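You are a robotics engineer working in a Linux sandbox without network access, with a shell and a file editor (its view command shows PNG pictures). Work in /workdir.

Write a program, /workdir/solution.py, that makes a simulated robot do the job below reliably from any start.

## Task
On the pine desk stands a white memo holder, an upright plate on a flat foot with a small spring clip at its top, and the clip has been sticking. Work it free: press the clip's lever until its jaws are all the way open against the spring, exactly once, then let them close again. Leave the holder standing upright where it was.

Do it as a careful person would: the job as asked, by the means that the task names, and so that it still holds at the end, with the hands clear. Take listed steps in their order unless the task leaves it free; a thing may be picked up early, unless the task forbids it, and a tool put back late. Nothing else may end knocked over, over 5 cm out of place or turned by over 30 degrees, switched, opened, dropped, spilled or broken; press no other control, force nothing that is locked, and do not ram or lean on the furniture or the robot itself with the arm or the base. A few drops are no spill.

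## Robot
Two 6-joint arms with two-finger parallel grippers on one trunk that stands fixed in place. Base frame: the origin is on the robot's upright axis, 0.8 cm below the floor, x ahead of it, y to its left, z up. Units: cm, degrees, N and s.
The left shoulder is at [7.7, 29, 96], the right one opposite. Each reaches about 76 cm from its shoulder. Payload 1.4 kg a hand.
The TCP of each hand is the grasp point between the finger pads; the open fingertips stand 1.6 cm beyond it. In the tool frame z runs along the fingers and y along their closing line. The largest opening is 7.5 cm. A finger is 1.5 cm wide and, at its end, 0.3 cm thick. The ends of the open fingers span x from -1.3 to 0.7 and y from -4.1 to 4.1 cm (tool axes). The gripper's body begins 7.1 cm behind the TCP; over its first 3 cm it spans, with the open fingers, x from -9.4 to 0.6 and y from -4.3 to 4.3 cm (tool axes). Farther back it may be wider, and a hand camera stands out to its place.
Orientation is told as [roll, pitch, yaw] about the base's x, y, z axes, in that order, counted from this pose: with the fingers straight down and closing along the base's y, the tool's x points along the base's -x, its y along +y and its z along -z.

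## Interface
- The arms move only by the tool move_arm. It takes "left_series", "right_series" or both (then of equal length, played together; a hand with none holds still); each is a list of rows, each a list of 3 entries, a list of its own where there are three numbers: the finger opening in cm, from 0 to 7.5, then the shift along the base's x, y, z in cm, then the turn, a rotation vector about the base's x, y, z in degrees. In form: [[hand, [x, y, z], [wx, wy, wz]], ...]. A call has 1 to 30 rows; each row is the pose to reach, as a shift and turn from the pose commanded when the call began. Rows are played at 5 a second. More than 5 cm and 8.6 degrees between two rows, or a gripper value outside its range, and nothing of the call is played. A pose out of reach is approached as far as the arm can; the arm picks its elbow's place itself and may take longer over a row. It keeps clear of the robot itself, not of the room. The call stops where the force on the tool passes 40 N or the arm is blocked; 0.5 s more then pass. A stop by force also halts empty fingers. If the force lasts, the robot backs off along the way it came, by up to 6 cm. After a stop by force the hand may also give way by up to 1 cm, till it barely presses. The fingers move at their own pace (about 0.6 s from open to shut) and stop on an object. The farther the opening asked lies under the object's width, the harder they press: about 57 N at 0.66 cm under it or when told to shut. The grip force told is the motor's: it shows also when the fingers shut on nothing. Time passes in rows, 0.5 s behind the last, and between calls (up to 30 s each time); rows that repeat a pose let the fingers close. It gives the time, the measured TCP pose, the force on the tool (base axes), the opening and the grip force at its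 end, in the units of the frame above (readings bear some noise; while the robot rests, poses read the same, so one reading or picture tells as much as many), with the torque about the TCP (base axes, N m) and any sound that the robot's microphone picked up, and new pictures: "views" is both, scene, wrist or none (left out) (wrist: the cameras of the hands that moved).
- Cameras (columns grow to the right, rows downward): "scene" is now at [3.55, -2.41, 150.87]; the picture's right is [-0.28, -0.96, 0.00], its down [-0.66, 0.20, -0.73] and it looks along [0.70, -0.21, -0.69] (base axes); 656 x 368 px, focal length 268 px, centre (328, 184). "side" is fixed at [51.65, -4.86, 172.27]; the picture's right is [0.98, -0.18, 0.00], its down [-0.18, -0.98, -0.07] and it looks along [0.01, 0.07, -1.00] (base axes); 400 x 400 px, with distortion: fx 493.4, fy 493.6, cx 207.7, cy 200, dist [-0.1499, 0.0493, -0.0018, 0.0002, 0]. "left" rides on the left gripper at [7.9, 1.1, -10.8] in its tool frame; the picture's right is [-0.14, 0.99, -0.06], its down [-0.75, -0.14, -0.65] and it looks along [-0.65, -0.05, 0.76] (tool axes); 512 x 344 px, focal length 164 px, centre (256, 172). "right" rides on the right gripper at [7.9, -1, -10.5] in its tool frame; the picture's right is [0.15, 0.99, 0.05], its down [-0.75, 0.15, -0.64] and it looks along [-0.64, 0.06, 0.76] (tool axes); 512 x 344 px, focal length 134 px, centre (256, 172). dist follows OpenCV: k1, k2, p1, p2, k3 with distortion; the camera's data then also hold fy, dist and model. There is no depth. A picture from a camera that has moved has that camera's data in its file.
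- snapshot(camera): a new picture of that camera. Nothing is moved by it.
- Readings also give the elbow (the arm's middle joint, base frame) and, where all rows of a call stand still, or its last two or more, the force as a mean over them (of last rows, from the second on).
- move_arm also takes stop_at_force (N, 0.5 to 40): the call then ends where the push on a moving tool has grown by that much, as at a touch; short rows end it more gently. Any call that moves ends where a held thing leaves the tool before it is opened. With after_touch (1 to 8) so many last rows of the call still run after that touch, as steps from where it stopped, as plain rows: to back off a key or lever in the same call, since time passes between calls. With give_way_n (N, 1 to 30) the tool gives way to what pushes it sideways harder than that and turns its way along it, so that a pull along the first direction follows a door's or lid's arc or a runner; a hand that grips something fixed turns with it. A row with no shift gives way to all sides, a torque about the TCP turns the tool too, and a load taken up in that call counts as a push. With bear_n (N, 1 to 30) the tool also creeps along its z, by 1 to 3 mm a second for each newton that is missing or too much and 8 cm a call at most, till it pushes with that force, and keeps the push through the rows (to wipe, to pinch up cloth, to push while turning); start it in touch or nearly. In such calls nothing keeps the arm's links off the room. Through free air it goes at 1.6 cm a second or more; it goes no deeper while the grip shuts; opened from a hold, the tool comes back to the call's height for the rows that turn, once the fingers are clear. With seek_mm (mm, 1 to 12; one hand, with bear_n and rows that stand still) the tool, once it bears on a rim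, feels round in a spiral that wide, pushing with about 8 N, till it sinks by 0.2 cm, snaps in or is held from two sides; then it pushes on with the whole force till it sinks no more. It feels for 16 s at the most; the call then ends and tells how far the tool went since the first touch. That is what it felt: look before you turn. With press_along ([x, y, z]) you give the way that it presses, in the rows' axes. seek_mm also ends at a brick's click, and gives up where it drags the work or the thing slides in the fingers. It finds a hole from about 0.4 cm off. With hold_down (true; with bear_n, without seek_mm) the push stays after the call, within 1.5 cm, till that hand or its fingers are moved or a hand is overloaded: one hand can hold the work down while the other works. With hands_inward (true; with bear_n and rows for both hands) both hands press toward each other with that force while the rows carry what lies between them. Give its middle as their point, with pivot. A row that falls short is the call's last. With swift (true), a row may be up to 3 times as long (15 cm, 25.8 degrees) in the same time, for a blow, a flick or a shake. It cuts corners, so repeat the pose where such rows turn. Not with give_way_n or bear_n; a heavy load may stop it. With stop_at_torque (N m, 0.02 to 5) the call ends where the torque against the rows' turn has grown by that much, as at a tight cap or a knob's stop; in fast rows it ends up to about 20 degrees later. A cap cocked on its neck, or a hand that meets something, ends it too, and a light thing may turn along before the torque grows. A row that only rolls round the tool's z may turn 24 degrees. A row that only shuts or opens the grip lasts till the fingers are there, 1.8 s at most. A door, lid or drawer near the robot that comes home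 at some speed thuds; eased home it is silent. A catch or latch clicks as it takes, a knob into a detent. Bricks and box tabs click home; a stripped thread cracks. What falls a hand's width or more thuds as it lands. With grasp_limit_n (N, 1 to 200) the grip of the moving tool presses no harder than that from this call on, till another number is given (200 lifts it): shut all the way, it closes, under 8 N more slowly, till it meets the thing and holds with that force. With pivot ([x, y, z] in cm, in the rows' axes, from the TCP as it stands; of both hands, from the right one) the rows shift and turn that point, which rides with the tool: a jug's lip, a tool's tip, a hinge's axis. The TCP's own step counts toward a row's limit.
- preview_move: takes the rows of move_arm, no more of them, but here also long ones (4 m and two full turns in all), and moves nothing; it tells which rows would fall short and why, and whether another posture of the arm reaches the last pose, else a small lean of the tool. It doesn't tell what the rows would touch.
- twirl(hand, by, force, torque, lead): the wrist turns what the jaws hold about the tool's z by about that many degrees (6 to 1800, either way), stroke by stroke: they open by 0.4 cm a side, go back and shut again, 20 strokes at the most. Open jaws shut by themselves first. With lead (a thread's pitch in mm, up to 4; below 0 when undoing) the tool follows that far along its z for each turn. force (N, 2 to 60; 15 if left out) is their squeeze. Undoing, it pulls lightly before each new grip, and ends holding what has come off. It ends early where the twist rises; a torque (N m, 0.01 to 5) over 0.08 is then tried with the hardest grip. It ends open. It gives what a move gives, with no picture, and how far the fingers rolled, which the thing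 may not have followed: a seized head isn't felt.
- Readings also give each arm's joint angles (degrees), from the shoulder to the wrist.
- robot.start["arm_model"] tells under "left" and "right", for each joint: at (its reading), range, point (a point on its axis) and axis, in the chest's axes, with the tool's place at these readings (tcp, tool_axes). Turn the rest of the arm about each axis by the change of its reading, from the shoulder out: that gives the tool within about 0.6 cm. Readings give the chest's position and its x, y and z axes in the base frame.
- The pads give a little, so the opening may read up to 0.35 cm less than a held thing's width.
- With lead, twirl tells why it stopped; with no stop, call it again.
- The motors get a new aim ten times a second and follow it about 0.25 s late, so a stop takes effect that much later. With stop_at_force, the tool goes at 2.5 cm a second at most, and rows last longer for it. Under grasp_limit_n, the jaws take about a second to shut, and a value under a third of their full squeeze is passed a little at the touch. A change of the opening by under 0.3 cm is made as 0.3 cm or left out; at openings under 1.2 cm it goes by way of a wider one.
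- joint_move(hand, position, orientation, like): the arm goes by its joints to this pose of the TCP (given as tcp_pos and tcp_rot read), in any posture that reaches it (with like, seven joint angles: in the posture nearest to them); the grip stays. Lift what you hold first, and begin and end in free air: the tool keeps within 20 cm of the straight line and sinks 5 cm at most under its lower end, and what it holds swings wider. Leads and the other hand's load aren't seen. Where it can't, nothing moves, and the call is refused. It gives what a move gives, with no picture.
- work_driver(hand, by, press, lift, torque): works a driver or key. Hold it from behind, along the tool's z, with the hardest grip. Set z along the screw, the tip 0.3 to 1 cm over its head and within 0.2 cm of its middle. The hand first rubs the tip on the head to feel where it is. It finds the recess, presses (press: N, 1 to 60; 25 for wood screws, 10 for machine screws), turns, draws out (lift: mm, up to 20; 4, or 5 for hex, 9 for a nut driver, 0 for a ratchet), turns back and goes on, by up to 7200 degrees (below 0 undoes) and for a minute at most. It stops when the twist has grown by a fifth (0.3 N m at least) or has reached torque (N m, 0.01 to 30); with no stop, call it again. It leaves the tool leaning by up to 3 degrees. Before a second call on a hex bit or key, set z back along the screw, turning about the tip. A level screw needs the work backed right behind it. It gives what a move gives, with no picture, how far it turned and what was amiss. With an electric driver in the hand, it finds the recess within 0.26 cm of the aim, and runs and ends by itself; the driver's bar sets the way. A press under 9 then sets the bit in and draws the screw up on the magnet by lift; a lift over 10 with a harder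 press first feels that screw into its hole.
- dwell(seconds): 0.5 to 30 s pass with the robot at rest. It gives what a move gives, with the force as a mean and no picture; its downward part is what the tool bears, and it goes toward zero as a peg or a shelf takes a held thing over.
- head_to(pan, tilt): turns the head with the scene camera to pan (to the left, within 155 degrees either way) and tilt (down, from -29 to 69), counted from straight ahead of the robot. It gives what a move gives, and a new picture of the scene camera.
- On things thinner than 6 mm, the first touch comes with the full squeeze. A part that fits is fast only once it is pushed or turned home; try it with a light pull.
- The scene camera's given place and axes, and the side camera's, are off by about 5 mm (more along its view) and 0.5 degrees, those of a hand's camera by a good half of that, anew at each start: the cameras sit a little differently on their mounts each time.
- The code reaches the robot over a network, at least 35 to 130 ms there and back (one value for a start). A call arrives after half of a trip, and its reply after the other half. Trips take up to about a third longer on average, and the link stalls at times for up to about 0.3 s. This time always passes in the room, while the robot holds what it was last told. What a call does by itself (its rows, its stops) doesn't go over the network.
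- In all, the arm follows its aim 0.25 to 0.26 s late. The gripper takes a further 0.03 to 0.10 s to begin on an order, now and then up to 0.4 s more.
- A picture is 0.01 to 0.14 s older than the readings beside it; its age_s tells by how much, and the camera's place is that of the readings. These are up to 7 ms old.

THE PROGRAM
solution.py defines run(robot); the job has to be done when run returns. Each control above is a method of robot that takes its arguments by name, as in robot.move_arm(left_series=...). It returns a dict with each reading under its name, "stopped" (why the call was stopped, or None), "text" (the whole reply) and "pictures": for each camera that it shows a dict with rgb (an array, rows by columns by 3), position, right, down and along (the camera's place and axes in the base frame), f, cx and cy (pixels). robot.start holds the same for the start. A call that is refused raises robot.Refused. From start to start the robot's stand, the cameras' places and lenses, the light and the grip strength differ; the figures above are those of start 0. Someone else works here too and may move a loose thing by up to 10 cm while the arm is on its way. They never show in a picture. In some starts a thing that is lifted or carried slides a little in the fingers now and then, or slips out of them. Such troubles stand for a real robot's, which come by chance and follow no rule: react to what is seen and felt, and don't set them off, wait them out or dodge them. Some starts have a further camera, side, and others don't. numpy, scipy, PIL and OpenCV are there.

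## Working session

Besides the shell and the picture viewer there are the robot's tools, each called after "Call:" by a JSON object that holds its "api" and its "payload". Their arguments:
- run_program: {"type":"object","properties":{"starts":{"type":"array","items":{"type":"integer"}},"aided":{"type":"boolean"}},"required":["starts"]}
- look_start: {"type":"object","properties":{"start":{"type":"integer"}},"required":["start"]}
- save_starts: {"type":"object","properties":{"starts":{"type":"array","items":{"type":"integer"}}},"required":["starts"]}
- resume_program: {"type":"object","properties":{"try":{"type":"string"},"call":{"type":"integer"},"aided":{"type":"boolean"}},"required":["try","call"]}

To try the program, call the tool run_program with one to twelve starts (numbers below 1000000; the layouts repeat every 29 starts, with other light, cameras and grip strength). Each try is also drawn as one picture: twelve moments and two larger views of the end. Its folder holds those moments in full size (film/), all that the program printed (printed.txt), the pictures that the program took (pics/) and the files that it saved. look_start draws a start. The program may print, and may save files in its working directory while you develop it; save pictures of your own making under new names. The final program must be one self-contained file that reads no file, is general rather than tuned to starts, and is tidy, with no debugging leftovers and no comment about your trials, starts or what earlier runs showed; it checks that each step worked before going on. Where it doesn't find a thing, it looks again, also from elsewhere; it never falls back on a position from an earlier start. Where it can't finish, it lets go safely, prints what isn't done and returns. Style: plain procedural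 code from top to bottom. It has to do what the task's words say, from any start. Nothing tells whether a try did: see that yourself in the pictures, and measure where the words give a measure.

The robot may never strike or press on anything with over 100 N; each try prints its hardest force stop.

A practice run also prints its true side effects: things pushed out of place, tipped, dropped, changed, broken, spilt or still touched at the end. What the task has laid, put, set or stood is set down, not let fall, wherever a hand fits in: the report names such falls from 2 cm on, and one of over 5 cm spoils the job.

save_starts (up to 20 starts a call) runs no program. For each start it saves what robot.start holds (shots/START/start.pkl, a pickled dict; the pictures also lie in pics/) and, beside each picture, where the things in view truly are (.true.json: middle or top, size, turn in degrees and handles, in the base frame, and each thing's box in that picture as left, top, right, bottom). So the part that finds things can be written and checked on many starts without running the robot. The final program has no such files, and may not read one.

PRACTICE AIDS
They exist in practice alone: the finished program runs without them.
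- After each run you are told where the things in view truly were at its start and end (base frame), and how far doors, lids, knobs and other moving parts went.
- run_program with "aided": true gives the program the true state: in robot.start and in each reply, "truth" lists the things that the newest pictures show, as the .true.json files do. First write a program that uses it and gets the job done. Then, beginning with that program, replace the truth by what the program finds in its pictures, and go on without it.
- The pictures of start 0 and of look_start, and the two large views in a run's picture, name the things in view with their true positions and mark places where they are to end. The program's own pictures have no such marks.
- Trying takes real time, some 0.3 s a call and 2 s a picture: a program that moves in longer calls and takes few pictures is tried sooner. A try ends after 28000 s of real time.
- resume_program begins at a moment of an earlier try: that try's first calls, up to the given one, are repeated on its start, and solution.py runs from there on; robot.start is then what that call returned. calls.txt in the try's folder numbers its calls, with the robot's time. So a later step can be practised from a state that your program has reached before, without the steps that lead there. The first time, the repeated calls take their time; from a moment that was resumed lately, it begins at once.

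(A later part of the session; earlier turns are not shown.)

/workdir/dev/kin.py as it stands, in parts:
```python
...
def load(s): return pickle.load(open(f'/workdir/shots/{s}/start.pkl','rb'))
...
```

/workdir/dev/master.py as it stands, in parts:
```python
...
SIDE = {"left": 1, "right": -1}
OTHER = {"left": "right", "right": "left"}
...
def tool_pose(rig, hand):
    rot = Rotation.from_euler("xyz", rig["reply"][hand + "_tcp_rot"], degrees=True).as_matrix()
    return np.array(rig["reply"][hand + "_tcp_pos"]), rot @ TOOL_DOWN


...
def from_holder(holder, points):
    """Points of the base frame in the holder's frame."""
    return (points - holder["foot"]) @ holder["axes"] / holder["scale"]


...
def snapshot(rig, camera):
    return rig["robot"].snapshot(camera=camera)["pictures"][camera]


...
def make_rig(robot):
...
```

View /workdir/runs/031_start725389/film.png

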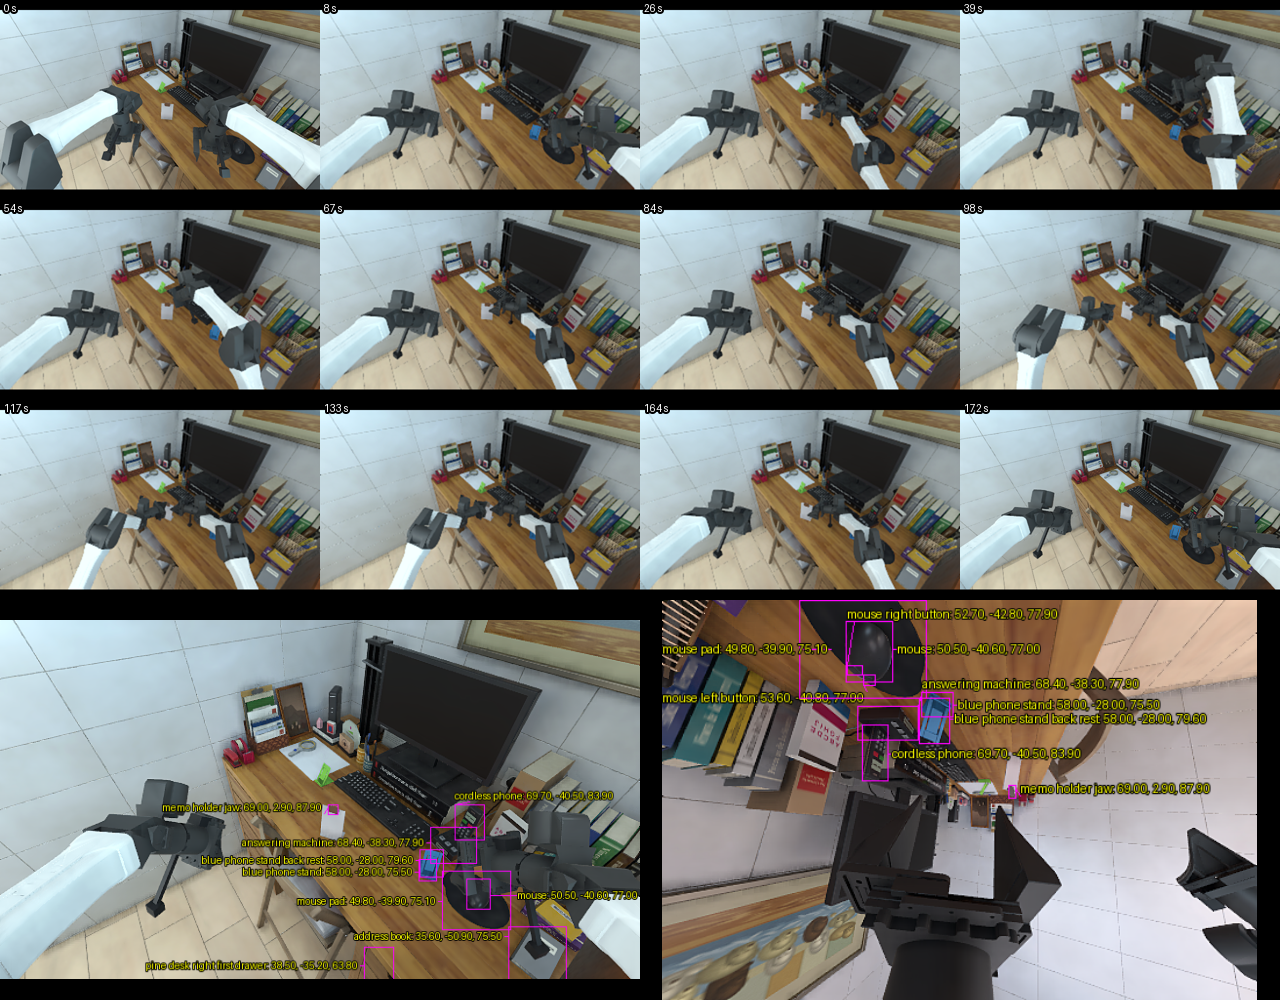

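```bash
cd /workdir/runs/031_start725389; ls film pics | head -120
```

```text
film:
00_0s.png
01_8s.png
02_26s.png
03_39s.png
04_54s.png
05_67s.png
06_84s.png
07_98s.png
08_117s.png
09_133s.png
10_164s.png
11_172s.png

pics:
000_left.json
000_left.png
000_right.json
000_right.png
000_scene.json
000_scene.png
000_side.json
000_side.png
002_scene.json
002_scene.png
004_right.json
004_right.png
007_right.json
007_right.png
011_right.json
011_right.png
013_right.json
013_right.png
014_right.json
014_right.png
017_right.json
017_right.png
022_right.json
022_right.png
028_scene.json
028_scene.png
030_right.json
030_right.png
033_right.json
033_right.png
037_right.json
037_right.png
039_right.json
039_right.png
040_right.json
040_right.png
043_right.json
043_right.png
048_right.json
048_right.png
053_right.json
053_right.png
058_right.json
058_right.png
060_right.json
060_right.png
063_left.json
063_left.png
065_left.json
065_left.png
069_left.json
069_left.png
071_left.json
071_left.png
075_left.json
075_left.png
077_left.json
077_left.png
082_left.json
082_left.png
084_left.json
084_left.png
088_left.json
088_left.png
091_left.json
091_left.png
093_left.json
093_left.png
095_left.json
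095_left.png
098_left.json
098_left.png
101_left.json
101_left.png
104_left.json
104_left.png
108_left.json
108_left.png
112_left.json
112_left.png
117_right.json
117_right.png
119_right.json
119_right.png
127_scene.json
127_scene.png
```

```bash
cd /workdir/runs/031_start725389; python -c "
from PIL import Image
ims=[Image.open(f).convert('RGB') for f in ['film/02_26s.png','film/03_39s.png','pics/017_right.png','pics/022_right.png']]
print([i.size for i in ims])
W=Image.new('RGB',(1600,1000))
for k,i in enumerate(ims):
    W.paste(i.resize((800,int(800*i.size[1]/i.size[0]))),((k%2)*800,(k//2)*455))
W.save('/tmp/a.png')
"; cat pics/017_right.json; cat pics/022_right.json; cat pics/014_right.json; cat pics/043_right.json; cat pics/048_right.json
```

```text
[(640, 400), (640, 400), (512, 344), (512, 344)]
{"position": [63.81, -20.44, 84.23], "right": [-0.937, 0.3487, -0.0234], "down": [-0.1075, -0.2237, 0.9688], "along": [0.3327, 0.9101, 0.247], "f": 136.1, "cx": 256.0, "cy": 172.0, "age_s": 0.022}{"position": [64.76, -13.21, 75.88], "right": [-0.953, 0.3029, 0.0054], "down": [-0.1218, -0.3996, 0.9086], "along": [0.2774, 0.8652, 0.4176], "f": 136.1, "cx": 256.0, "cy": 172.0, "age_s": 0.033}{"position": [48.01, -11.56, 99.19], "right": [-0.594, 0.7953, -0.1215], "down": [0.1592, 0.2643, 0.9512], "along": [0.7885, 0.5457, -0.2836], "f": 136.1, "cx": 256.0, "cy": 172.0, "age_s": 0.035}{"position": [62.73, -20.26, 84.42], "right": [-0.9212, 0.3886, -0.0219], "down": [-0.1148, -0.2176, 0.9692], "along": [0.3718, 0.8954, 0.2451], "f": 136.1, "cx": 256.0, "cy": 172.0, "age_s": 0.054}{"position": [65.43, -12.64, 77.54], "right": [-0.9258, 0.3769, -0.0291], "down": [-0.1914, -0.401, 0.8959], "along": [0.326, 0.835, 0.4434], "f": 136.1, "cx": 256.0, "cy": 172.0, "age_s": 0.045}
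```

View /tmp/a.png

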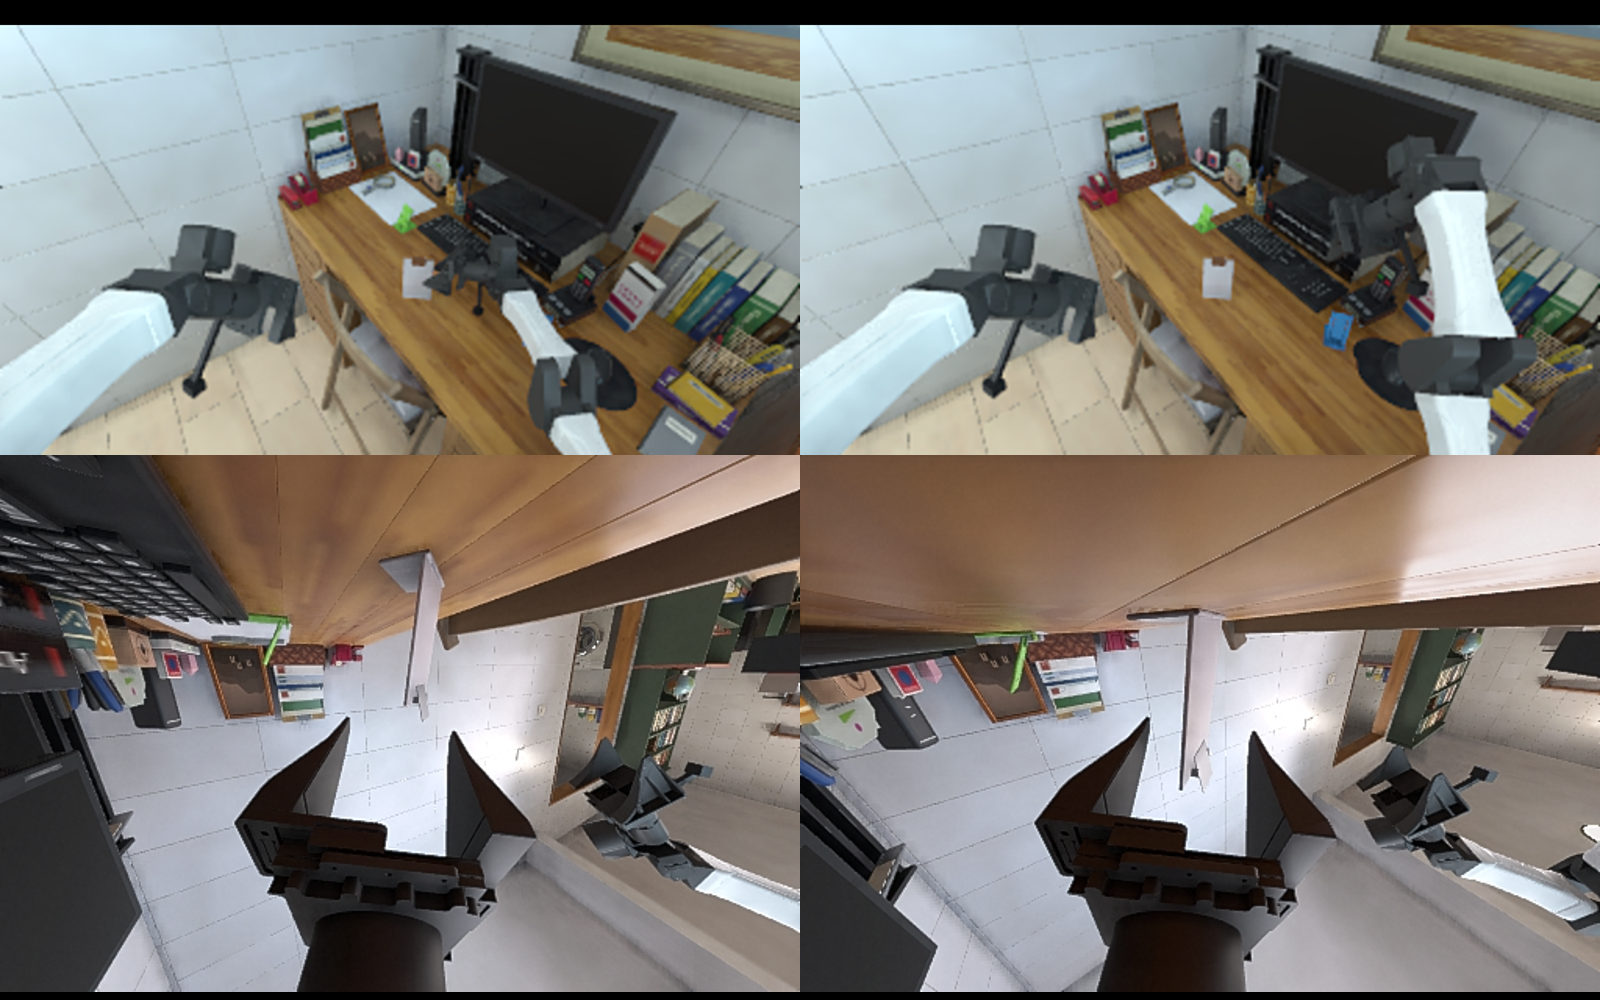

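Call:
{"api": "save_starts", "payload": {"starts": [725389]}}

```text
shots/725389: start.pkl, pics/000_scene.true.json, pics/000_right.true.json, pics/000_left.true.json, pics/000_side.true.json
```

```bash
cd /workdir/dev; cat plans.py; cat verify.py; ls ../shots | tr '\n' ' '; ls
```

```text
import sys,os,pickle
import kin
src=sys.argv[1]
G={}; exec(open(src).read(),G); globals().update(G); G['TRACE']=lambda *a:None
class R: pass
starts=sorted(map(int,os.listdir('/workdir/shots')))
cache='/tmp/found.pkl'
F=pickle.load(open(cache,'rb')) if os.path.exists(cache) else {}
for n in starts:
    r=R(); r.start=kin.load(n); rig=make_rig(r); rig['grip trim']=np.zeros(3)
    if n not in F: F[n]=find_on_desk(r.start['pictures']['scene']); pickle.dump(F,open(cache,'wb'))
    m,h=F[n]
    hand,grip,skew=choose_grip(rig,h,SIDE); rig['holding']=hand; rig['home']=h
    place,slant=work_place(rig,grip); o=OTHER[hand]
    out=[]
    p,rot=press_pose(place,o,slant,-7)
    for pose in (press_pose(place,o,slant,1),press_pose(place,o,slant,-3),(p+UP,rot),(p+5*UP-3*rot[:,2],rot)):
        q=inverse(rig,o,*pose,None,99); pp,rr=forward(rig,o,q)[:2]; e=np.linalg.norm(np.r_[pp-pose[0],0.3*turn_between(rr,pose[1])])
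        out.append(f"{q[2]:3.0f} {q[3]:4.0f} {q[4]:3.0f} {q[5]:4.0f} e{e:.1f}")
    print(n,round(m,2),hand[0],h['foot'][:2].round(),round(yaw_of(h)),difference(h,place).round()[[0,5]],slant,' | '.join(out))
import sys,glob,json,re
from multiprocessing import Pool
exec(open('/workdir/solution.py').read())
def load(f):
    j=json.load(open(f[:-4]+'.json')); j={k:(np.array(v,float) if isinstance(v,list) else v) for k,v in j.items()}; j['rgb']=cv2.imread(f)[...,::-1].copy(); return j
def job(d):
    cv2.setNumThreads(1)
    S=sorted(glob.glob(d+'/pics/*_scene.png'))[1:]; F=[(int(f.split('/')[-1][:3]),)+find_on_desk(load(f)) for f in S]
    a=max([x for x in F if x[0]<12],key=lambda x:x[1]); b=F[-1]
    c=''.join(l.split()[-1][0] for l in open(d+'/calls.txt') if l.strip())
    # a press is: slack move, then (move, snapshot) per force step, previews from the sixth step on
    presses=re.findall(r'm(?:ms){5}(?:pms)+p?',c); rest=re.sub(r'm(?:ms){5}(?:pms)+p?','#',c)
    return f"{d.split('start')[-1]:>7} match {a[1]:.2f}/{b[1]:.2f} shift,turn {difference(a[2],b[2]).round(1)[[0,1,5]]} full presses {len(presses)} other previews {rest.count('p')}"
if __name__=='__main__':
    with Pool(2) as p: print('\n'.join(p.map(job,sorted(glob.glob(f'/workdir/runs/{sys.argv[1]}')))))
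0 1 10 1000 1001 11 12 123456 13 14 15 16 17 18 19 2 20 200001 21 22 23 24 25 26 27 28 29 3 30 31 32 33 4 41 43 5 500000 5002 51 53 54 6 654321 7 725389 77777 8 888888 9 999999 base.py
core.py
depth.py
desk.pkl
devlog.py
e1.py
e2.py
e3.py
e4.py
e5.py
e6.py
e7.py
e8.py
e9.py
inject.py
ja.py
kin.py
lg.py
lg2.py
main.py
master.py
master_v1.py
master_v2.py
mc.py
mc2.py
mock.py
moved.py
old
plan.py
plans.py
reach.py
reach2.py
rect.py
rect2.py
replay.py
sc.py
sc2.py
sc3.py
shares.py
shut.py
slips.py
solution_v026.py
solution_v030.py
t1.py
t2.py
t3.py
t4.py
t5.py
t6.py
t7.py
t8.py
verify.py
view.py
vision.py
vt.py
vt1.py
vt10.py
vt11.py
vt2.py
vt3.py
vt4.py
vt5.py
vt6.py
vt7.py
vt8.py
vt9.py
```

```bash
cd /workdir/dev; cat > camtool.py <<'E'
import sys,os,pickle
import kin
G={}; exec(open('master.py').read(),G); globals().update(G); G['TRACE']=lambda *a:None
class R: pass
for n in sorted(map(int,os.listdir('/workdir/shots'))):
    r=R(); r.start=kin.load(n); rig=make_rig(r); out=[]
    for hand in SIDE:
        p,rot=tool_pose(rig,hand); c=r.start['pictures'][hand]
        out.append(str(((np.array(c['position'])-p)@rot).round(1))+' '+str((np.array(c['along'])@rot).round(2)))
    print(n,*out)
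E
python camtool.py; python - <<'E'
import json
for t in json.load(open('/workdir/shots/725389/pics/000_scene.true.json')):
    if 'memo' in str(t): print(t)
E
```

```text
0 [  8.    1.  -10.8] [-0.65 -0.05  0.76] [  7.8  -0.9 -10.5] [-0.64  0.06  0.76]
1 [  8.4   0.3 -10.9] [-0.54 -0.11  0.83] [  7.9  -0.7 -11. ] [-0.62  0.05  0.78]
2 [  8.8   0.4 -10.9] [-0.59 -0.07  0.81] [  8.   -1.3 -10.9] [-0.65  0.06  0.76]
3 [  7.9   1.2 -11. ] [-0.54 -0.09  0.84] [  8.   -1.  -10.5] [-0.61  0.11  0.79]
4 [  8.8   0.2 -10.8] [-0.61 -0.05  0.79] [  7.9  -0.9 -10.7] [-0.63  0.09  0.77]
5 [  8.7   1.2 -10.8] [-0.62 -0.1   0.78] [  8.5  -0.7 -10.8] [-0.66  0.04  0.75]
6 [  8.2   0.4 -10.7] [-0.67 -0.07  0.73] [  8.6  -0.5 -10.6] [-0.56  0.08  0.82]
7 [  8.5   1.3 -11.1] [-0.55 -0.01  0.84] [  8.3  -0.4 -10.7] [-0.56 -0.    0.83]
8 [  8.4   1.1 -10.9] [-0.66 -0.03  0.75] [  7.7  -1.2 -10.8] [-0.6   0.04  0.8 ]
9 [  8.    1.1 -10.5] [-0.58 -0.05  0.81] [  8.1  -0.6 -10.7] [-0.66  0.04  0.75]
10 [  7.7   0.7 -10.7] [-0.65 -0.    0.76] [  7.9  -0.3 -10.5] [-0.56  0.09  0.83]
11 [  7.8   0.8 -10.8] [-0.56 -0.08  0.82] [  8.2  -0.5 -10.6] [-0.59  0.01  0.81]
12 [  8.1   1.1 -10.8] [-0.67 -0.04  0.74] [  8.   -1.3 -10.9] [-0.59  0.1   0.8 ]
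13 [  8.6   0.7 -11.1] [-0.57 -0.07  0.82] [  7.7  -1.2 -10.8] [-0.61  0.02  0.79]
14 [  8.3   0.7 -10.7] [-0.55  0.01  0.84] [  8.3  -0.3 -11.1] [-0.55  0.07  0.83]
15 [  8.7   0.5 -10.8] [-0.61 -0.1   0.78] [  7.8  -1.3 -10.6] [-0.64  0.07  0.77]
16 [  7.9   0.4 -10.6] [-0.67 -0.02  0.74] [  8.2  -0.3 -10.5] [-0.54  0.02  0.84]
17 [  8.3   0.1 -10.6] [-0.59 -0.    0.81] [  8.2  -0.2 -10.9] [-0.66  0.    0.76]
18 [  8.3   0.2 -11.1] [-0.67 -0.11  0.74] [  8.8  -0.4 -10.9] [-0.66  0.11  0.74]
19 [  8.7   1.2 -11. ] [-0.68 -0.    0.74] [  8.1  -1.3 -10.9] [-0.68  0.03  0.74]
20 [  8.3   1.1 -10.9] [-0.54 -0.08  0.84] [  8.3  -0.9 -11. ] [-0.61  0.    0.79]
21 [  8.2   0.8 -11.1] [-0.63 -0.03  0.77] [  8.3  -1.1 -10.6] [-0.62 -0.01  0.79]
22 [  7.7   0.8 -10.6] [-0.65  0.    0.76] [  7.6  -0.4 -10.7] [-0.65  0.03  0.76]
23 [  8.5   1.  -11.1] [-0.63 -0.06  0.77] [  7.8  -1.2 -11. ] [-0.66  0.1   0.75]
24 [  8.2   0.7 -11. ] [-0.58 -0.02  0.81] [  8.1  -1.2 -10.9] [-0.58  0.04  0.82]
25 [  8.4   0.4 -11.1] [-0.61  0.01  0.79] [  8.2  -0.9 -11.1] [-0.63  0.05  0.77]
26 [  8.7   1.1 -10.7] [-0.62 -0.13  0.77] [  8.5  -0.7 -10.6] [-0.55  0.03  0.83]
27 [  8.8   0.3 -10.7] [-0.58 -0.05  0.81] [  8.8  -1.1 -11. ] [-0.64  0.09  0.77]
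28 [  8.4   0.9 -11. ] [-0.56 -0.09  0.82] [  7.9  -0.6 -10.5] [-0.6   0.08  0.8 ]
29 [  8.5   0.8 -10.7] [-0.66 -0.12  0.74] [  8.1  -1.  -10.8] [-0.58  0.07  0.81]
30 [  8.7   0.6 -11.1] [-0.57 -0.03  0.82] [  7.9  -0.5 -10.9] [-0.66  0.06  0.75]
31 [  8.4   0.4 -10.6] [-0.61 -0.06  0.79] [  8.4  -0.8 -11.1] [-0.66  0.12  0.74]
32 [  8.3   0.5 -11. ] [-0.58 -0.1   0.81] [  8.5  -1.2 -10.7] [-0.65  0.04  0.76]
33 [  8.4   1.1 -10.7] [-0.58 -0.04  0.81] [  8.4  -0.2 -10.6] [-0.56  0.09  0.83]
41 [  8.2   0.4 -11. ] [-0.63 -0.11  0.77] [  8.   -1.2 -10.6] [-0.67  0.04  0.74]
43 [  7.7   0.1 -10.6] [-0.59 -0.12  0.8 ] [  8.9  -1.  -11.1] [-0.58  0.05  0.81]
51 [  8.1   0.7 -11. ] [-0.61 -0.1   0.79] [  7.9  -1.  -11.1] [-0.65  0.04  0.76]
53 [  8.6   0.7 -11. ] [-0.55  0.01  0.84] [  7.6  -1.3 -10.7] [-0.58  0.12  0.8 ]
54 [  8.7   1.  -11.1] [-0.6  -0.04  0.8 ] [  7.8  -0.4 -10.5] [-0.56  0.05  0.83]
1000 [  8.6   0.6 -11. ] [-0.6  -0.11  0.79] [  8.   -0.1 -10.7] [-0.63  0.11  0.77]
1001 [  7.7   0.7 -10.6] [-0.55 -0.05  0.83] [  8.3  -1.  -10.5] [-0.55  0.07  0.83]
5002 [  8.    1.1 -10.9] [-0.54 -0.08  0.84] [  8.1  -0.9 -11.1] [-0.53  0.12  0.84]
77777 [  8.8   0.3 -10.9] [-0.56 -0.09  0.82] [  8.7  -0.9 -11. ] [-0.61  0.09  0.79]
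123456 [  8.5   0.  -11.1] [-0.67 -0.12  0.73] [  8.1  -0.7 -10.6] [-0.67  0.01  0.74]
200001 [  8.6   0.9 -10.6] [-0.56 -0.12  0.82] [  8.5  -0.8 -11.1] [-0.54  0.1   0.84]
500000 [  7.9   1.1 -10.8] [-0.63 -0.12  0.77] [  7.9  -0.2 -10.6] [-0.65  0.02  0.76]
654321 [  8.4   0.6 -10.8] [-0.65 -0.08  0.76] [  8.   -0.3 -10.7] [-0.58  0.09  0.81]
725389 [  8.9   0.9 -11.1] [-0.55 -0.06  0.83] [  8.9  -0.7 -11.1] [-0.55  0.03  0.84]
888888 [  8.2   0.8 -10.8] [-0.58 -0.01  0.82] [  8.4  -0.3 -11. ] [-0.59  0.07  0.81]
999999 [  8.3   0.7 -10.5] [-0.63 -0.02  0.78] [  8.5  -0.2 -10.9] [-0.65  0.01  0.76]
```

```bash
cd /workdir/dev; cat > camlow.py <<'E'
import sys,os,pickle,glob
G={}; exec(open('master.py').read(),G); globals().update(G)
rows=[]
for d in sorted(glob.glob('/workdir/runs/0*')):
    if int(d.split('/')[-1][:3])<int(sys.argv[1]) or not os.path.exists(d+'/log.pkl'): continue
    L=pickle.load(open(d+'/log.pkl','rb')); plan=[e['a'] for e in L if e['tag']=='trace' and e['a'][0]=='plan']
    low={}
    for e in L:
        if e['tag']=='near' and e['share']>0.6:
            (c,p),=e['pictures'].items(); h=e['holder']
            z=from_holder(h,p['position'])[2]*h['scale']; low.setdefault(c,[]).append(z)
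    if plan:
        n=int(d.split('start')[-1].split('_')[0]); hh=plan[0][1]
        print(d.split('/')[-1],n%29,hh,plan[0][2],plan[0][3],'scale %.2f'%h['scale'],'hold',np.round(sorted(low[hh])[:3],1),'press',np.round(min(low.get(OTHER[hh],[99])),1))
E
python camlow.py 18
```

```text
018_start0 0 left 25.0 0 scale 0.96 hold [6.4 6.5 6.5] press 17.8
018_start17 17 right 25.0 -5 scale 0.99 hold [6.3 6.4 7.1] press 17.9
018_start41 12 right 5.0 -20 scale 0.92 hold [2.7 3.  3.1] press 16.8Traceback (most recent call last):
  File "/workdir/dev/camlow.py", line 6, in <module>
    L=pickle.load(open(d+'/log.pkl','rb')); plan=[e['a'] for e in L if e['tag']=='trace' and e['a'][0]=='plan']
                                                                       ~^^^^^^^
TypeError: tuple indices must be integers or slices, not str
```

```bash
cd /workdir/dev; sed -i "s/L=pickle.load(open(d+'\/log.pkl','rb'));/L=[e for e in pickle.load(open(d+'\/log.pkl','rb')) if isinstance(e,dict)];/" camlow.py; python camlow.py 12
```

```text
Traceback (most recent call last):
  File "/workdir/dev/camlow.py", line 6, in <module>
    L=[e for e in pickle.load(open(d+'/log.pkl','rb')) if isinstance(e,dict)]; plan=[e['a'] for e in L if e['tag']=='trace' and e['a'][0]=='plan']
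                                                                                                          ~^^^^^^^
KeyError: 'tag'
```

```bash
cd /workdir/dev; sed -i "s/if isinstance(e,dict)\]/if isinstance(e,dict) and 'tag' in e]/" camlow.py; python camlow.py 14
```

```text
018_start0 0 left 25.0 0 scale 0.96 hold [6.4 6.5 6.5] press 17.8
018_start17 17 right 25.0 -5 scale 0.99 hold [6.3 6.4 7.1] press 17.9
018_start41 12 right 5.0 -20 scale 0.92 hold [2.7 3.  3.1] press 16.8
020_start0 0 left 25.0 0 scale 0.96 hold [6.3 6.3 6.3] press 17.6
020_start27 27 left 25.0 -65 scale 1.00 hold [5.6 5.6 5.6] press 16.9
020_start30 1 left 25.0 -60 scale 1.04 hold [7.  7.1 7.1] press 17.1
020_start43 14 left 5.0 10 scale 0.93 hold [3.8 3.9 3.9] press 17.1
020_start5 5 left 25.0 -65 scale 0.96 hold [5.6 5.6 5.7] press 17.3
021_start26 26 left 25.0 -35 scale 0.99 hold [5.9 6.2 6.2] press 16.8
021_start27 27 left 25.0 -70 scale 0.99 hold [6.1 6.4 6.5] press 17.0
021_start30 1 left 25.0 -65 scale 1.04 hold [5.9 7.1 7.1] press 17.0
021_start5 5 left 25.0 -70 scale 0.96 hold [5.4 5.5 5.5] press 15.8
021_start54 25 left 25.0 -35 scale 0.95 hold [4.7 5.8 5.8] press 16.3
022_start14 14 left 5.0 0 scale 0.94 hold [1.5 3.6 3.6] press 15.4
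022_start23 23 left 25.0 -75 scale 1.03 hold [6.5 6.6 6.7] press 17.9
022_start24 24 left 5.0 20 scale 1.03 hold [3.8 4.5 4.7] press 17.7
022_start4 4 left 25.0 -75 scale 0.98 hold [4.2 5.7 5.7] press 18.0
022_start8 8 left 25.0 -30 scale 1.03 hold [6.8 7.1 7.1] press 17.9
023_start12 12 left 5.0 15 scale 0.92 hold [1.5 2.9 3. ] press 16.6
023_start23 23 left 25.0 -65 scale 0.99 hold [6.3 6.4 6.4] press 17.5
023_start4 4 left 25.0 -80 scale 0.94 hold [6.2 6.2 6.2] press 15.6
023_start5 5 left 25.0 -70 scale 0.94 hold [3.7 5.1 5.2] press 15.9
023_start8 8 left 25.0 -30 scale 1.07 hold [7.  8.3 8.3] press 17.9
024_start60 2 left 25.0 0 scale 1.00 hold [6.8 7.4 7.4] press 17.0
024_start64 6 left 25.0 0 scale 1.03 hold [5.6 6.2 7. ] press 18.7
024_start65 7 left 25.0 -15 scale 1.01 hold [7.5 7.6 7.6] press 17.9
024_start67 9 left 10.0 5 scale 1.00 hold [4.2 4.6 5. ] press 16.5
024_start68 10 left 25.0 -10 scale 0.99 hold [5.8 7.1 7.2] press 17.2
024_start69 11 left 25.0 -45 scale 0.98 hold [5.4 5.4 6.6] press 17.1
024_start71 13 left 25.0 0 scale 0.96 hold [5.3 6.3 6.3] press 16.0
024_start73 15 left 15.0 10 scale 1.06 hold [3. 5. 5.] press 18.5
024_start74 16 left 10.0 0 scale 1.06 hold [4.9 5.2 5.4] press 18.6
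025_start75 17 right 25.0 0 scale 0.97 hold [7.1 7.2 7.3] press 16.9
025_start76 18 left 15.0 0 scale 1.06 hold [4.6 4.6 4.7] press 19.8
025_start77 19 left 25.0 0 scale 1.05 hold [7.4 7.7 7.7] press 17.4
025_start78 20 left 15.0 0 scale 0.93 hold [3.7 4.1 4.2] press 17.0
025_start79 21 left 5.0 0 scale 0.95 hold [1.2 3.4 3.4] press 15.8
025_start80 22 left 25.0 0 scale 1.06 hold [6.4 7.  7.2] press 17.9
025_start83 25 left 25.0 0 scale 0.97 hold [5.8 6.4 6.5] press 17.1
025_start86 28 left 15.0 0 scale 0.96 hold [4.1 4.9 5. ] press 16.3
027_start104 17 right 20.0 0 scale 0.98 hold [5.  5.5 5.8] press 17.7
027_start133 17 right 20.0 0 scale 0.96 hold [5.6 5.7 5.7] press 17.6
027_start203568 17 right 20.0 0 scale 0.95 hold [5.5 5.5 5.6] press 16.5
027_start46 17 right 20.0 0 scale 0.96 hold [3.6 5.2 5.2] press 17.6
028_start10 10 left 25.0 0 scale 0.99 hold [7.9 8.  8. ] press 16.7
028_start11 11 left 25.0 0 scale 0.96 hold [5.9 6.  6.9] press 16.1
028_start13 13 left 25.0 0 scale 0.98 hold [6.8 6.9 6.9] press 17.1
028_start7 7 left 25.0 0 scale 1.04 hold [6.7 6.9 7.3] press 17.1
029_start1 1 left 25.0 0 scale 1.02 hold [6.6 6.6 6.6] press 18.2
029_start19 19 left 25.0 0 scale 1.03 hold [7.5 7.5 7.6] press 17.6
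```

```bash
cd /workdir; cat > solution.py <<'E'
def run(robot):
    s = robot.start
    print({k: v for k, v in s.items() if k.startswith("right") or k in ("stopped", "time_s")})
    print(s["arm_model"]["right"]["range"] if "arm_model" in s else None)
    robot.snapshot(camera="right")
    robot.snapshot(camera="scene")
E
```

```text
(no output)
```

Call:
{"api": "resume_program", "payload": {"try": "031_start725389", "call": 15}}

```text
start 725389: the program ran to its end; ended at 25 s after 2 calls; force stops 0; side effects: none; picture: runs/033_start725389/film.png
truly, at the start (base frame, cm): memo holder jaw middle [69.2, 2.3, 87.9], turned to -0.0 degrees (shut 0.0, open 25.0); blue phone stand back rest middle [58.0, -28.0, 79.6], turned to 27.0 degrees (shut 10.0, open 84.0); blue phone stand middle [58.0, -28.0, 75.5], turned -103.0 degrees; mouse middle [50.5, -40.6, 77.0], turned -114.0 degrees; mouse pad middle [49.8, -39.9, 75.1], turned -139.0 degrees; mouse left button middle [53.6, -40.8, 77.9], slid to -0.0 (shut 0.0, open 0.2); pine desk right first drawer middle [38.5, -35.2, 63.8], slid to 0.0 (shut 0.0, open 40.0); mouse right button middle [52.7, -42.8, 77.9], slid to -0.0 (shut 0.0, open 0.2); address book middle [35.6, -50.9, 75.5], turned -134.0 degrees
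truly, at the end (base frame, cm): memo holder jaw middle [69.2, 2.3, 87.9], turned to -0.0 degrees (shut 0.0, open 25.0); memo holder middle [70.0, 2.3, 81.3], turned -91.0 degrees; keyboard left key middle [76.8, -16.8, 76.9], slid to -0.0 (shut 0.0, open 0.3); keyboard down key middle [75.4, -18.0, 76.9], slid to -0.0 (shut 0.0, open 0.3); keyboard right key middle [74.0, -19.3, 76.9], slid to -0.0 (shut 0.0, open 0.3); keyboard dash key middle [83.6, -13.7, 76.9], slid to -0.0 (shut 0.0, open 0.3); keyboard stop key middle [85.1, -12.4, 76.9], slid to -0.0 (shut 0.0, open 0.3); keyboard up key middle [76.6, -19.5, 76.9], slid to -0.0 (shut 0.0, open 0.3); keyboard comma key middle [86.5, -11.2, 76.9], slid to -0.0 (shut 0.0, open 0.3); keyboard number pad zero key middle [71.3, -21.6, 76.9], slid to -0.0 (shut 0.0, open 0.3); keyboard enter key middle [82.7, -17.0, 76.9], slid to -0.0 (shut 0.0, open 0.3); keyboard space key middle [89.1, -6.2, 76.9], slid to -0.0 (shut 0.0, open 0.3); keyboard m key middle [88.0, -9.9, 76.9], slid to -0.0 (shut 0.0, open 0.3); keyboard enye key middle [85.3, -14.8, 76.9], slid to -0.0 (shut 0.0, open 0.3); keyboard l key middle [86.7, -13.5, 76.9], slid to -0.0 (shut 0.0, open 0.3); keyboard n key middle [89.4, -8.7, 76.9], slid to -0.0 (shut 0.0, open 0.3)
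truly, parts that move: memo holder jaw turns from 0 (shut) to 25 (open) degrees: -0 at the start, -0 to -0 on the way, -0 at the end; blue phone stand back rest turns from 10 (shut) to 84 (open) degrees: 27 at the start, 27 to 27 on the way, 27 at the end; mouse left button slides from 0 (shut) to 2 (open) mm: -0 at the start, -0 to -0 on the way, -0 at the end; pine desk right first drawer slides from 0 (shut) to 400 (open) mm: 0 at the start, 0 to 0 on the way, 0 at the end; mouse right button slides from 0 (shut) to 2 (open) mm: -0 at the start, -0 to -0 on the way, -0 at the end; answering machine page key slides from 0 (shut) to 2 (open) mm: -0 at the start, -0 to -0 on the way, -0 at the end; answering machine erase key slides from 0 (shut) to 2 (open) mm: -0 at the start, -0 to -0 on the way, -0 at the end; answering machine play key slides from 0 (shut) to 2 (open) mm: -0 at the start, -0 to -0 on the way, -0 at the end
{'stopped': None, 'time_s': 25.1, 'right_tcp_pos': [69.37, -1.45, 84.72], 'right_tcp_rot': [44.0, -80.3, 28.7], 'right_contact_force': [7.7, 0.9, 2.5], 'right_mean force': [6.56, -0.72, 2.95], 'right_torque': [-0.01, -0.08, -0.06], 'right_grip_width': 7.5, 'right_grasp_force': 0.2, 'right_joint angles': [12.5, 96.3, 0.0, 8.0, -0.4, 30.1, -5.4], 'right_elbow': [33.59, -23.89, 93.09], "right joints allow a turn about the tool's z of": [0.0, -110.0]}
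[[-148.0, 173.0], [-88.0, 118.0], [0.0, 0.0], [2.0, 175.0], [-88.0, 88.0], [2.0, 178.0], [-118.0, 118.0]]
```

Call:
{"api": "resume_program", "payload": {"try": "031_start725389", "call": 17}}

```text
start 725389: the program ran to its end; ended at 29 s after 2 calls; force stops 0; side effects: none; picture: runs/034_start725389/film.png
truly, at the start (base frame, cm): memo holder jaw middle [69.2, 2.3, 87.9], turned to -0.0 degrees (shut 0.0, open 25.0); blue phone stand back rest middle [58.0, -28.0, 79.6], turned to 27.0 degrees (shut 10.0, open 84.0); blue phone stand middle [58.0, -28.0, 75.5], turned -103.0 degrees; mouse middle [50.5, -40.6, 77.0], turned -114.0 degrees; mouse pad middle [49.8, -39.9, 75.1], turned -139.0 degrees; mouse left button middle [53.6, -40.8, 77.9], slid to -0.0 (shut 0.0, open 0.2); pine desk right first drawer middle [38.5, -35.2, 63.8], slid to 0.0 (shut 0.0, open 40.0); mouse right button middle [52.7, -42.8, 77.9], slid to -0.0 (shut 0.0, open 0.2); address book middle [35.6, -50.9, 75.5], turned -134.0 degrees
truly, at the end (base frame, cm): memo holder jaw middle [69.2, 2.3, 87.9], turned to -0.0 degrees (shut 0.0, open 25.0); memo holder middle [70.0, 2.3, 81.3], turned -91.0 degrees; keyboard dash key middle [83.6, -13.7, 76.9], slid to -0.0 (shut 0.0, open 0.3); keyboard up key middle [76.6, -19.5, 76.9], slid to -0.0 (shut 0.0, open 0.3); keyboard stop key middle [85.1, -12.4, 76.9], slid to -0.0 (shut 0.0, open 0.3); keyboard comma key middle [86.5, -11.2, 76.9], slid to -0.0 (shut 0.0, open 0.3); keyboard enter key middle [82.7, -17.0, 76.9], slid to -0.0 (shut 0.0, open 0.3); keyboard space key middle [89.1, -6.2, 76.9], slid to -0.0 (shut 0.0, open 0.3); keyboard m key middle [88.0, -9.9, 76.9], slid to -0.0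 (shut 0.0, open 0.3); keyboard enye key middle [85.3, -14.8, 76.9], slid to -0.0 (shut 0.0, open 0.3); keyboard l key middle [86.7, -13.5, 76.9], slid to -0.0 (shut 0.0, open 0.3); keyboard n key middle [89.4, -8.7, 76.9], slid to -0.0 (shut 0.0, open 0.3); keyboard middle [85.7, -15.3, 75.7], turned -139.0 degrees; keyboard k key middle [88.1, -12.3, 76.9], slid to -0.0 (shut 0.0, open 0.3); keyboard number pad four key middle [73.8, -24.5, 76.9], slid to -0.0 (shut 0.0, open 0.3); keyboard j key middle [89.6, -11.0, 76.9], slid to -0.0 (shut 0.0, open 0.3)
truly, parts that move: memo holder jaw turns from 0 (shut) to 25 (open) degrees: -0 at the start, -0 to -0 on the way, -0 at the end; blue phone stand back rest turns from 10 (shut) to 84 (open) degrees: 27 at the start, 27 to 27 on the way, 27 at the end; mouse left button slides from 0 (shut) to 2 (open) mm: -0 at the start, -0 to -0 on the way, -0 at the end; pine desk right first drawer slides from 0 (shut) to 400 (open) mm: 0 at the start, 0 to 0 on the way, 0 at the end; mouse right button slides from 0 (shut) to 2 (open) mm: -0 at the start, -0 to -0 on the way, -0 at the end; keyboard left key slides from 0 (shut) to 3 (open) mm: -0 at the start, -0 to -0 on the way, -0 at the end; keyboard dash key slides from 0 (shut) to 3 (open) mm: -0 at the start, -0 to -0 on the way, -0 at the end; keyboard up key slides from 0 (shut) to 3 (open) mm: -0 at the start, -0 to -0 on the way, -0 at the end
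{'stopped': None, 'time_s': 28.3, 'right_tcp_pos': [68.33, -1.46, 83.12], 'right_tcp_rot': [44.6, -78.5, 30.2], 'right_contact_force': [18.4, 3.6, -2.5], 'right_mean force': [17.68, 2.79, -3.47], 'right_torque': [-0.21, 0.09, -0.06], 'right_grip_width': 7.5, 'right_grasp_force': 0.2, 'right_joint angles': [12.5, 98.7, 0.0, 4.9, 3.8, 28.2, -7.4], 'right_elbow': [33.39, -23.89, 91.99], "right joints allow a turn about the tool's z of": [30.0, -110.0]}
[[-148.0, 173.0], [-88.0, 118.0], [0.0, 0.0], [2.0, 175.0], [-88.0, 88.0], [2.0, 178.0], [-118.0, 118.0]]
```

Call:
{"api": "resume_program", "payload": {"try": "031_start725389", "call": 19}}

```text
start 725389: the program ran to its end; ended at 33 s after 2 calls; force stops 0; side effects: none; picture: runs/035_start725389/film.png
truly, at the start (base frame, cm): memo holder jaw middle [69.2, 2.3, 87.9], turned to -0.0 degrees (shut 0.0, open 25.0); blue phone stand back rest middle [58.0, -28.0, 79.6], turned to 27.0 degrees (shut 10.0, open 84.0); blue phone stand middle [58.0, -28.0, 75.5], turned -103.0 degrees; mouse middle [50.5, -40.6, 77.0], turned -114.0 degrees; mouse pad middle [49.8, -39.9, 75.1], turned -139.0 degrees; mouse left button middle [53.6, -40.8, 77.9], slid to -0.0 (shut 0.0, open 0.2); pine desk right first drawer middle [38.5, -35.2, 63.8], slid to 0.0 (shut 0.0, open 40.0); mouse right button middle [52.7, -42.8, 77.9], slid to -0.0 (shut 0.0, open 0.2); address book middle [35.6, -50.9, 75.5], turned -134.0 degrees
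truly, at the end (base frame, cm): memo holder jaw middle [69.2, 2.3, 87.9], turned to -0.0 degrees (shut 0.0, open 25.0); memo holder middle [70.0, 2.3, 81.3], turned -91.0 degrees; keyboard dash key middle [83.6, -13.7, 76.9], slid to -0.0 (shut 0.0, open 0.3); keyboard up key middle [76.6, -19.5, 76.9], slid to -0.0 (shut 0.0, open 0.3); keyboard stop key middle [85.1, -12.4, 76.9], slid to -0.0 (shut 0.0, open 0.3); keyboard comma key middle [86.5, -11.2, 76.9], slid to -0.0 (shut 0.0, open 0.3); keyboard enter key middle [82.7, -17.0, 76.9], slid to -0.0 (shut 0.0, open 0.3); keyboard space key middle [89.1, -6.2, 76.9], slid to -0.0 (shut 0.0, open 0.3); keyboard m key middle [88.0, -9.9, 76.9], slid to -0.0 (shut 0.0, open 0.3); keyboard enye key middle [85.3, -14.8, 76.9], slid to -0.0 (shut 0.0, open 0.3); keyboard l key middle [86.7, -13.5, 76.9], slid to -0.0 (shut 0.0, open 0.3); keyboard n key middle [89.4, -8.7, 76.9], slid to -0.0 (shut 0.0, open 0.3); keyboard middle [85.7, -15.3, 75.7], turned -139.0 degrees; keyboard k key middle [88.1, -12.3, 76.9], slid to -0.0 (shut 0.0, open 0.3); keyboard number pad four key middle [73.8, -24.5, 76.9], slid to -0.0 (shut 0.0, open 0.3); keyboard j key middle [89.6, -11.0, 76.9], slid to -0.0 (shut 0.0, open 0.3)
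truly, parts that move: memo holder jaw turns from 0 (shut) to 25 (open) degrees: -0 at the start, -0 to -0 on the way, -0 at the end; blue phone stand back rest turns from 10 (shut) to 84 (open) degrees: 27 at the start, 27 to 27 on the way, 27 at the end; mouse left button slides from 0 (shut) to 2 (open) mm: -0 at the start, -0 to -0 on the way, -0 at the end; pine desk right first drawer slides from 0 (shut) to 400 (open) mm: 0 at the start, 0 to 0 on the way, 0 at the end; mouse right button slides from 0 (shut) to 2 (open) mm: -0 at the start, -0 to -0 on the way, -0 at the end; keyboard left key slides from 0 (shut) to 3 (open) mm: -0 at the start, -0 to -0 on the way, -0 at the end; keyboard dash key slides from 0 (shut) to 3 (open) mm: -0 at the start, -0 to -0 on the way, -0 at the end; keyboard up key slides from 0 (shut) to 3 (open) mm: -0 at the start, -0 to -0 on the way, -0 at the end
{'stopped': 'stopped in row 7 (right hand): the arm was blocked (hand on something outside); the commanded pose is now the measured one', 'time_s': 32.5, 'right_tcp_pos': [68.38, -1.49, 83.03], 'right_tcp_rot': [45.6, -78.4, 29.1], 'right_contact_force': [7.6, 1.5, 0.8], 'right_mean force': [18.62, 2.78, -2.8], 'right_torque': [-0.22, -0.01, -0.1], 'right_grip_width': 7.5, 'right_grasp_force': 0.2, 'right_joint angles': [12.4, 98.2, 0.0, 6.3, 2.9, 28.2, -7.0], 'right_elbow': [33.49, -23.89, 92.19], "right joints allow a turn about the tool's z of": [0.0, 0.0]}
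[[-148.0, 173.0], [-88.0, 118.0], [0.0, 0.0], [2.0, 175.0], [-88.0, 88.0], [2.0, 178.0], [-118.0, 118.0]]
```

Call:
{"api": "resume_program", "payload": {"try": "031_start725389", "call": 20}}

```text
start 725389: the program ran to its end; ended at 39 s after 2 calls; force stops 0; side effects: none; picture: runs/036_start725389/film.png
truly, at the start (base frame, cm): memo holder jaw middle [69.2, 2.3, 87.9], turned to -0.0 degrees (shut 0.0, open 25.0); blue phone stand back rest middle [58.0, -28.0, 79.6], turned to 27.0 degrees (shut 10.0, open 84.0); blue phone stand middle [58.0, -28.0, 75.5], turned -103.0 degrees; mouse middle [50.5, -40.6, 77.0], turned -114.0 degrees; mouse pad middle [49.8, -39.9, 75.1], turned -139.0 degrees; mouse left button middle [53.6, -40.8, 77.9], slid to -0.0 (shut 0.0, open 0.2); pine desk right first drawer middle [38.5, -35.2, 63.8], slid to 0.0 (shut 0.0, open 40.0); mouse right button middle [52.7, -42.8, 77.9], slid to -0.0 (shut 0.0, open 0.2); address book middle [35.6, -50.9, 75.5], turned -134.0 degrees
truly, at the end (base frame, cm): memo holder jaw middle [69.2, 2.3, 87.9], turned to -0.0 degrees (shut 0.0, open 25.0); blue phone stand back rest middle [58.0, -28.0, 79.6], turned to 27.0 degrees (shut 10.0, open 84.0); cordless phone end key middle [68.2, -40.1, 85.7], slid to -0.0 (shut 0.0, open 0.1); cordless phone call key middle [70.1, -39.0, 85.7], slid to -0.0 (shut 0.0, open 0.1); cordless phone three key middle [67.9, -40.3, 83.7], slid to -0.0 (shut 0.0, open 0.1); cordless phone two key middle [69.1, -39.6, 83.7], slid to -0.0 (shut 0.0, open 0.1); blue phone stand middle [58.0, -28.0, 75.5], turned -103.0 degrees; cordless phone middle [69.7, -40.5, 83.9], turned -149.0 degrees; cordless phone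 six key middle [67.9, -40.3, 82.3], slid to -0.0 (shut 0.0, open 0.1); answering machine page key middle [64.3, -36.6, 78.4], slid to -0.0 (shut 0.0, open 0.2); answering machine erase key middle [66.5, -35.2, 78.4], slid to -0.0 (shut 0.0, open 0.2); keyboard number pad three key middle [69.7, -25.5, 76.9], slid to -0.0 (shut 0.0, open 0.3); answering machine play key middle [68.8, -33.9, 78.4], slid to -0.0 (shut 0.0, open 0.2); cordless phone nine key middle [67.9, -40.3, 81.0], slid to -0.0 (shut 0.0, open 0.1); keyboard number pad two key middle [71.1, -24.3, 76.9], slid to -0.0 (shut 0.0, open 0.3); monitor power key middle [79.2, -42.7, 95.5], slid to -0.0 (shut 0.0, open 0.2)
truly, parts that move: memo holder jaw turns from 0 (shut) to 25 (open) degrees: -0 at the start, -0 to -0 on the way, -0 at the end; blue phone stand back rest turns from 10 (shut) to 84 (open) degrees: 27 at the start, 27 to 27 on the way, 27 at the end; mouse left button slides from 0 (shut) to 2 (open) mm: -0 at the start, -0 to -0 on the way, -0 at the end; pine desk right first drawer slides from 0 (shut) to 400 (open) mm: 0 at the start, 0 to 0 on the way, 0 at the end; mouse right button slides from 0 (shut) to 2 (open) mm: -0 at the start, -0 to -0 on the way, -0 at the end; keyboard left key slides from 0 (shut) to 3 (open) mm: -0 at the start, -0 to -0 on the way, -0 at the end; keyboard dash key slides from 0 (shut) to 3 (open) mm: -0 at the start, -0 to -0 on the way, -0 at the end; keyboard up key slides from 0 (shut) to 3 (open) mm: -0 at the start, -0 to -0 on the way, -0 at the end
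{'stopped': 'stopped in row 27 (right hand): the arm was blocked; the commanded pose is now the measured one', 'time_s': 39.0, 'right_tcp_pos': [56.99, -23.38, 103.64], 'right_tcp_rot': [10.1, -32.3, 17.8], 'right_contact_force': [4.2, -0.1, 3.8], 'right_mean force': [10.85, -1.2, 5.4], 'right_torque': [0.0, -0.03, -0.01], 'right_grip_width': 7.5, 'right_grasp_force': 0.2, 'right_joint angles': [2.8, 58.4, 0.0, 4.4, 88.1, 72.3, -13.3], 'right_elbow': [30.49, -28.79, 109.79], "right joints allow a turn about the tool's z of": [30.0, 0.0]}
[[-148.0, 173.0], [-88.0, 118.0], [0.0, 0.0], [2.0, 175.0], [-88.0, 88.0], [2.0, 178.0], [-118.0, 118.0]]
```

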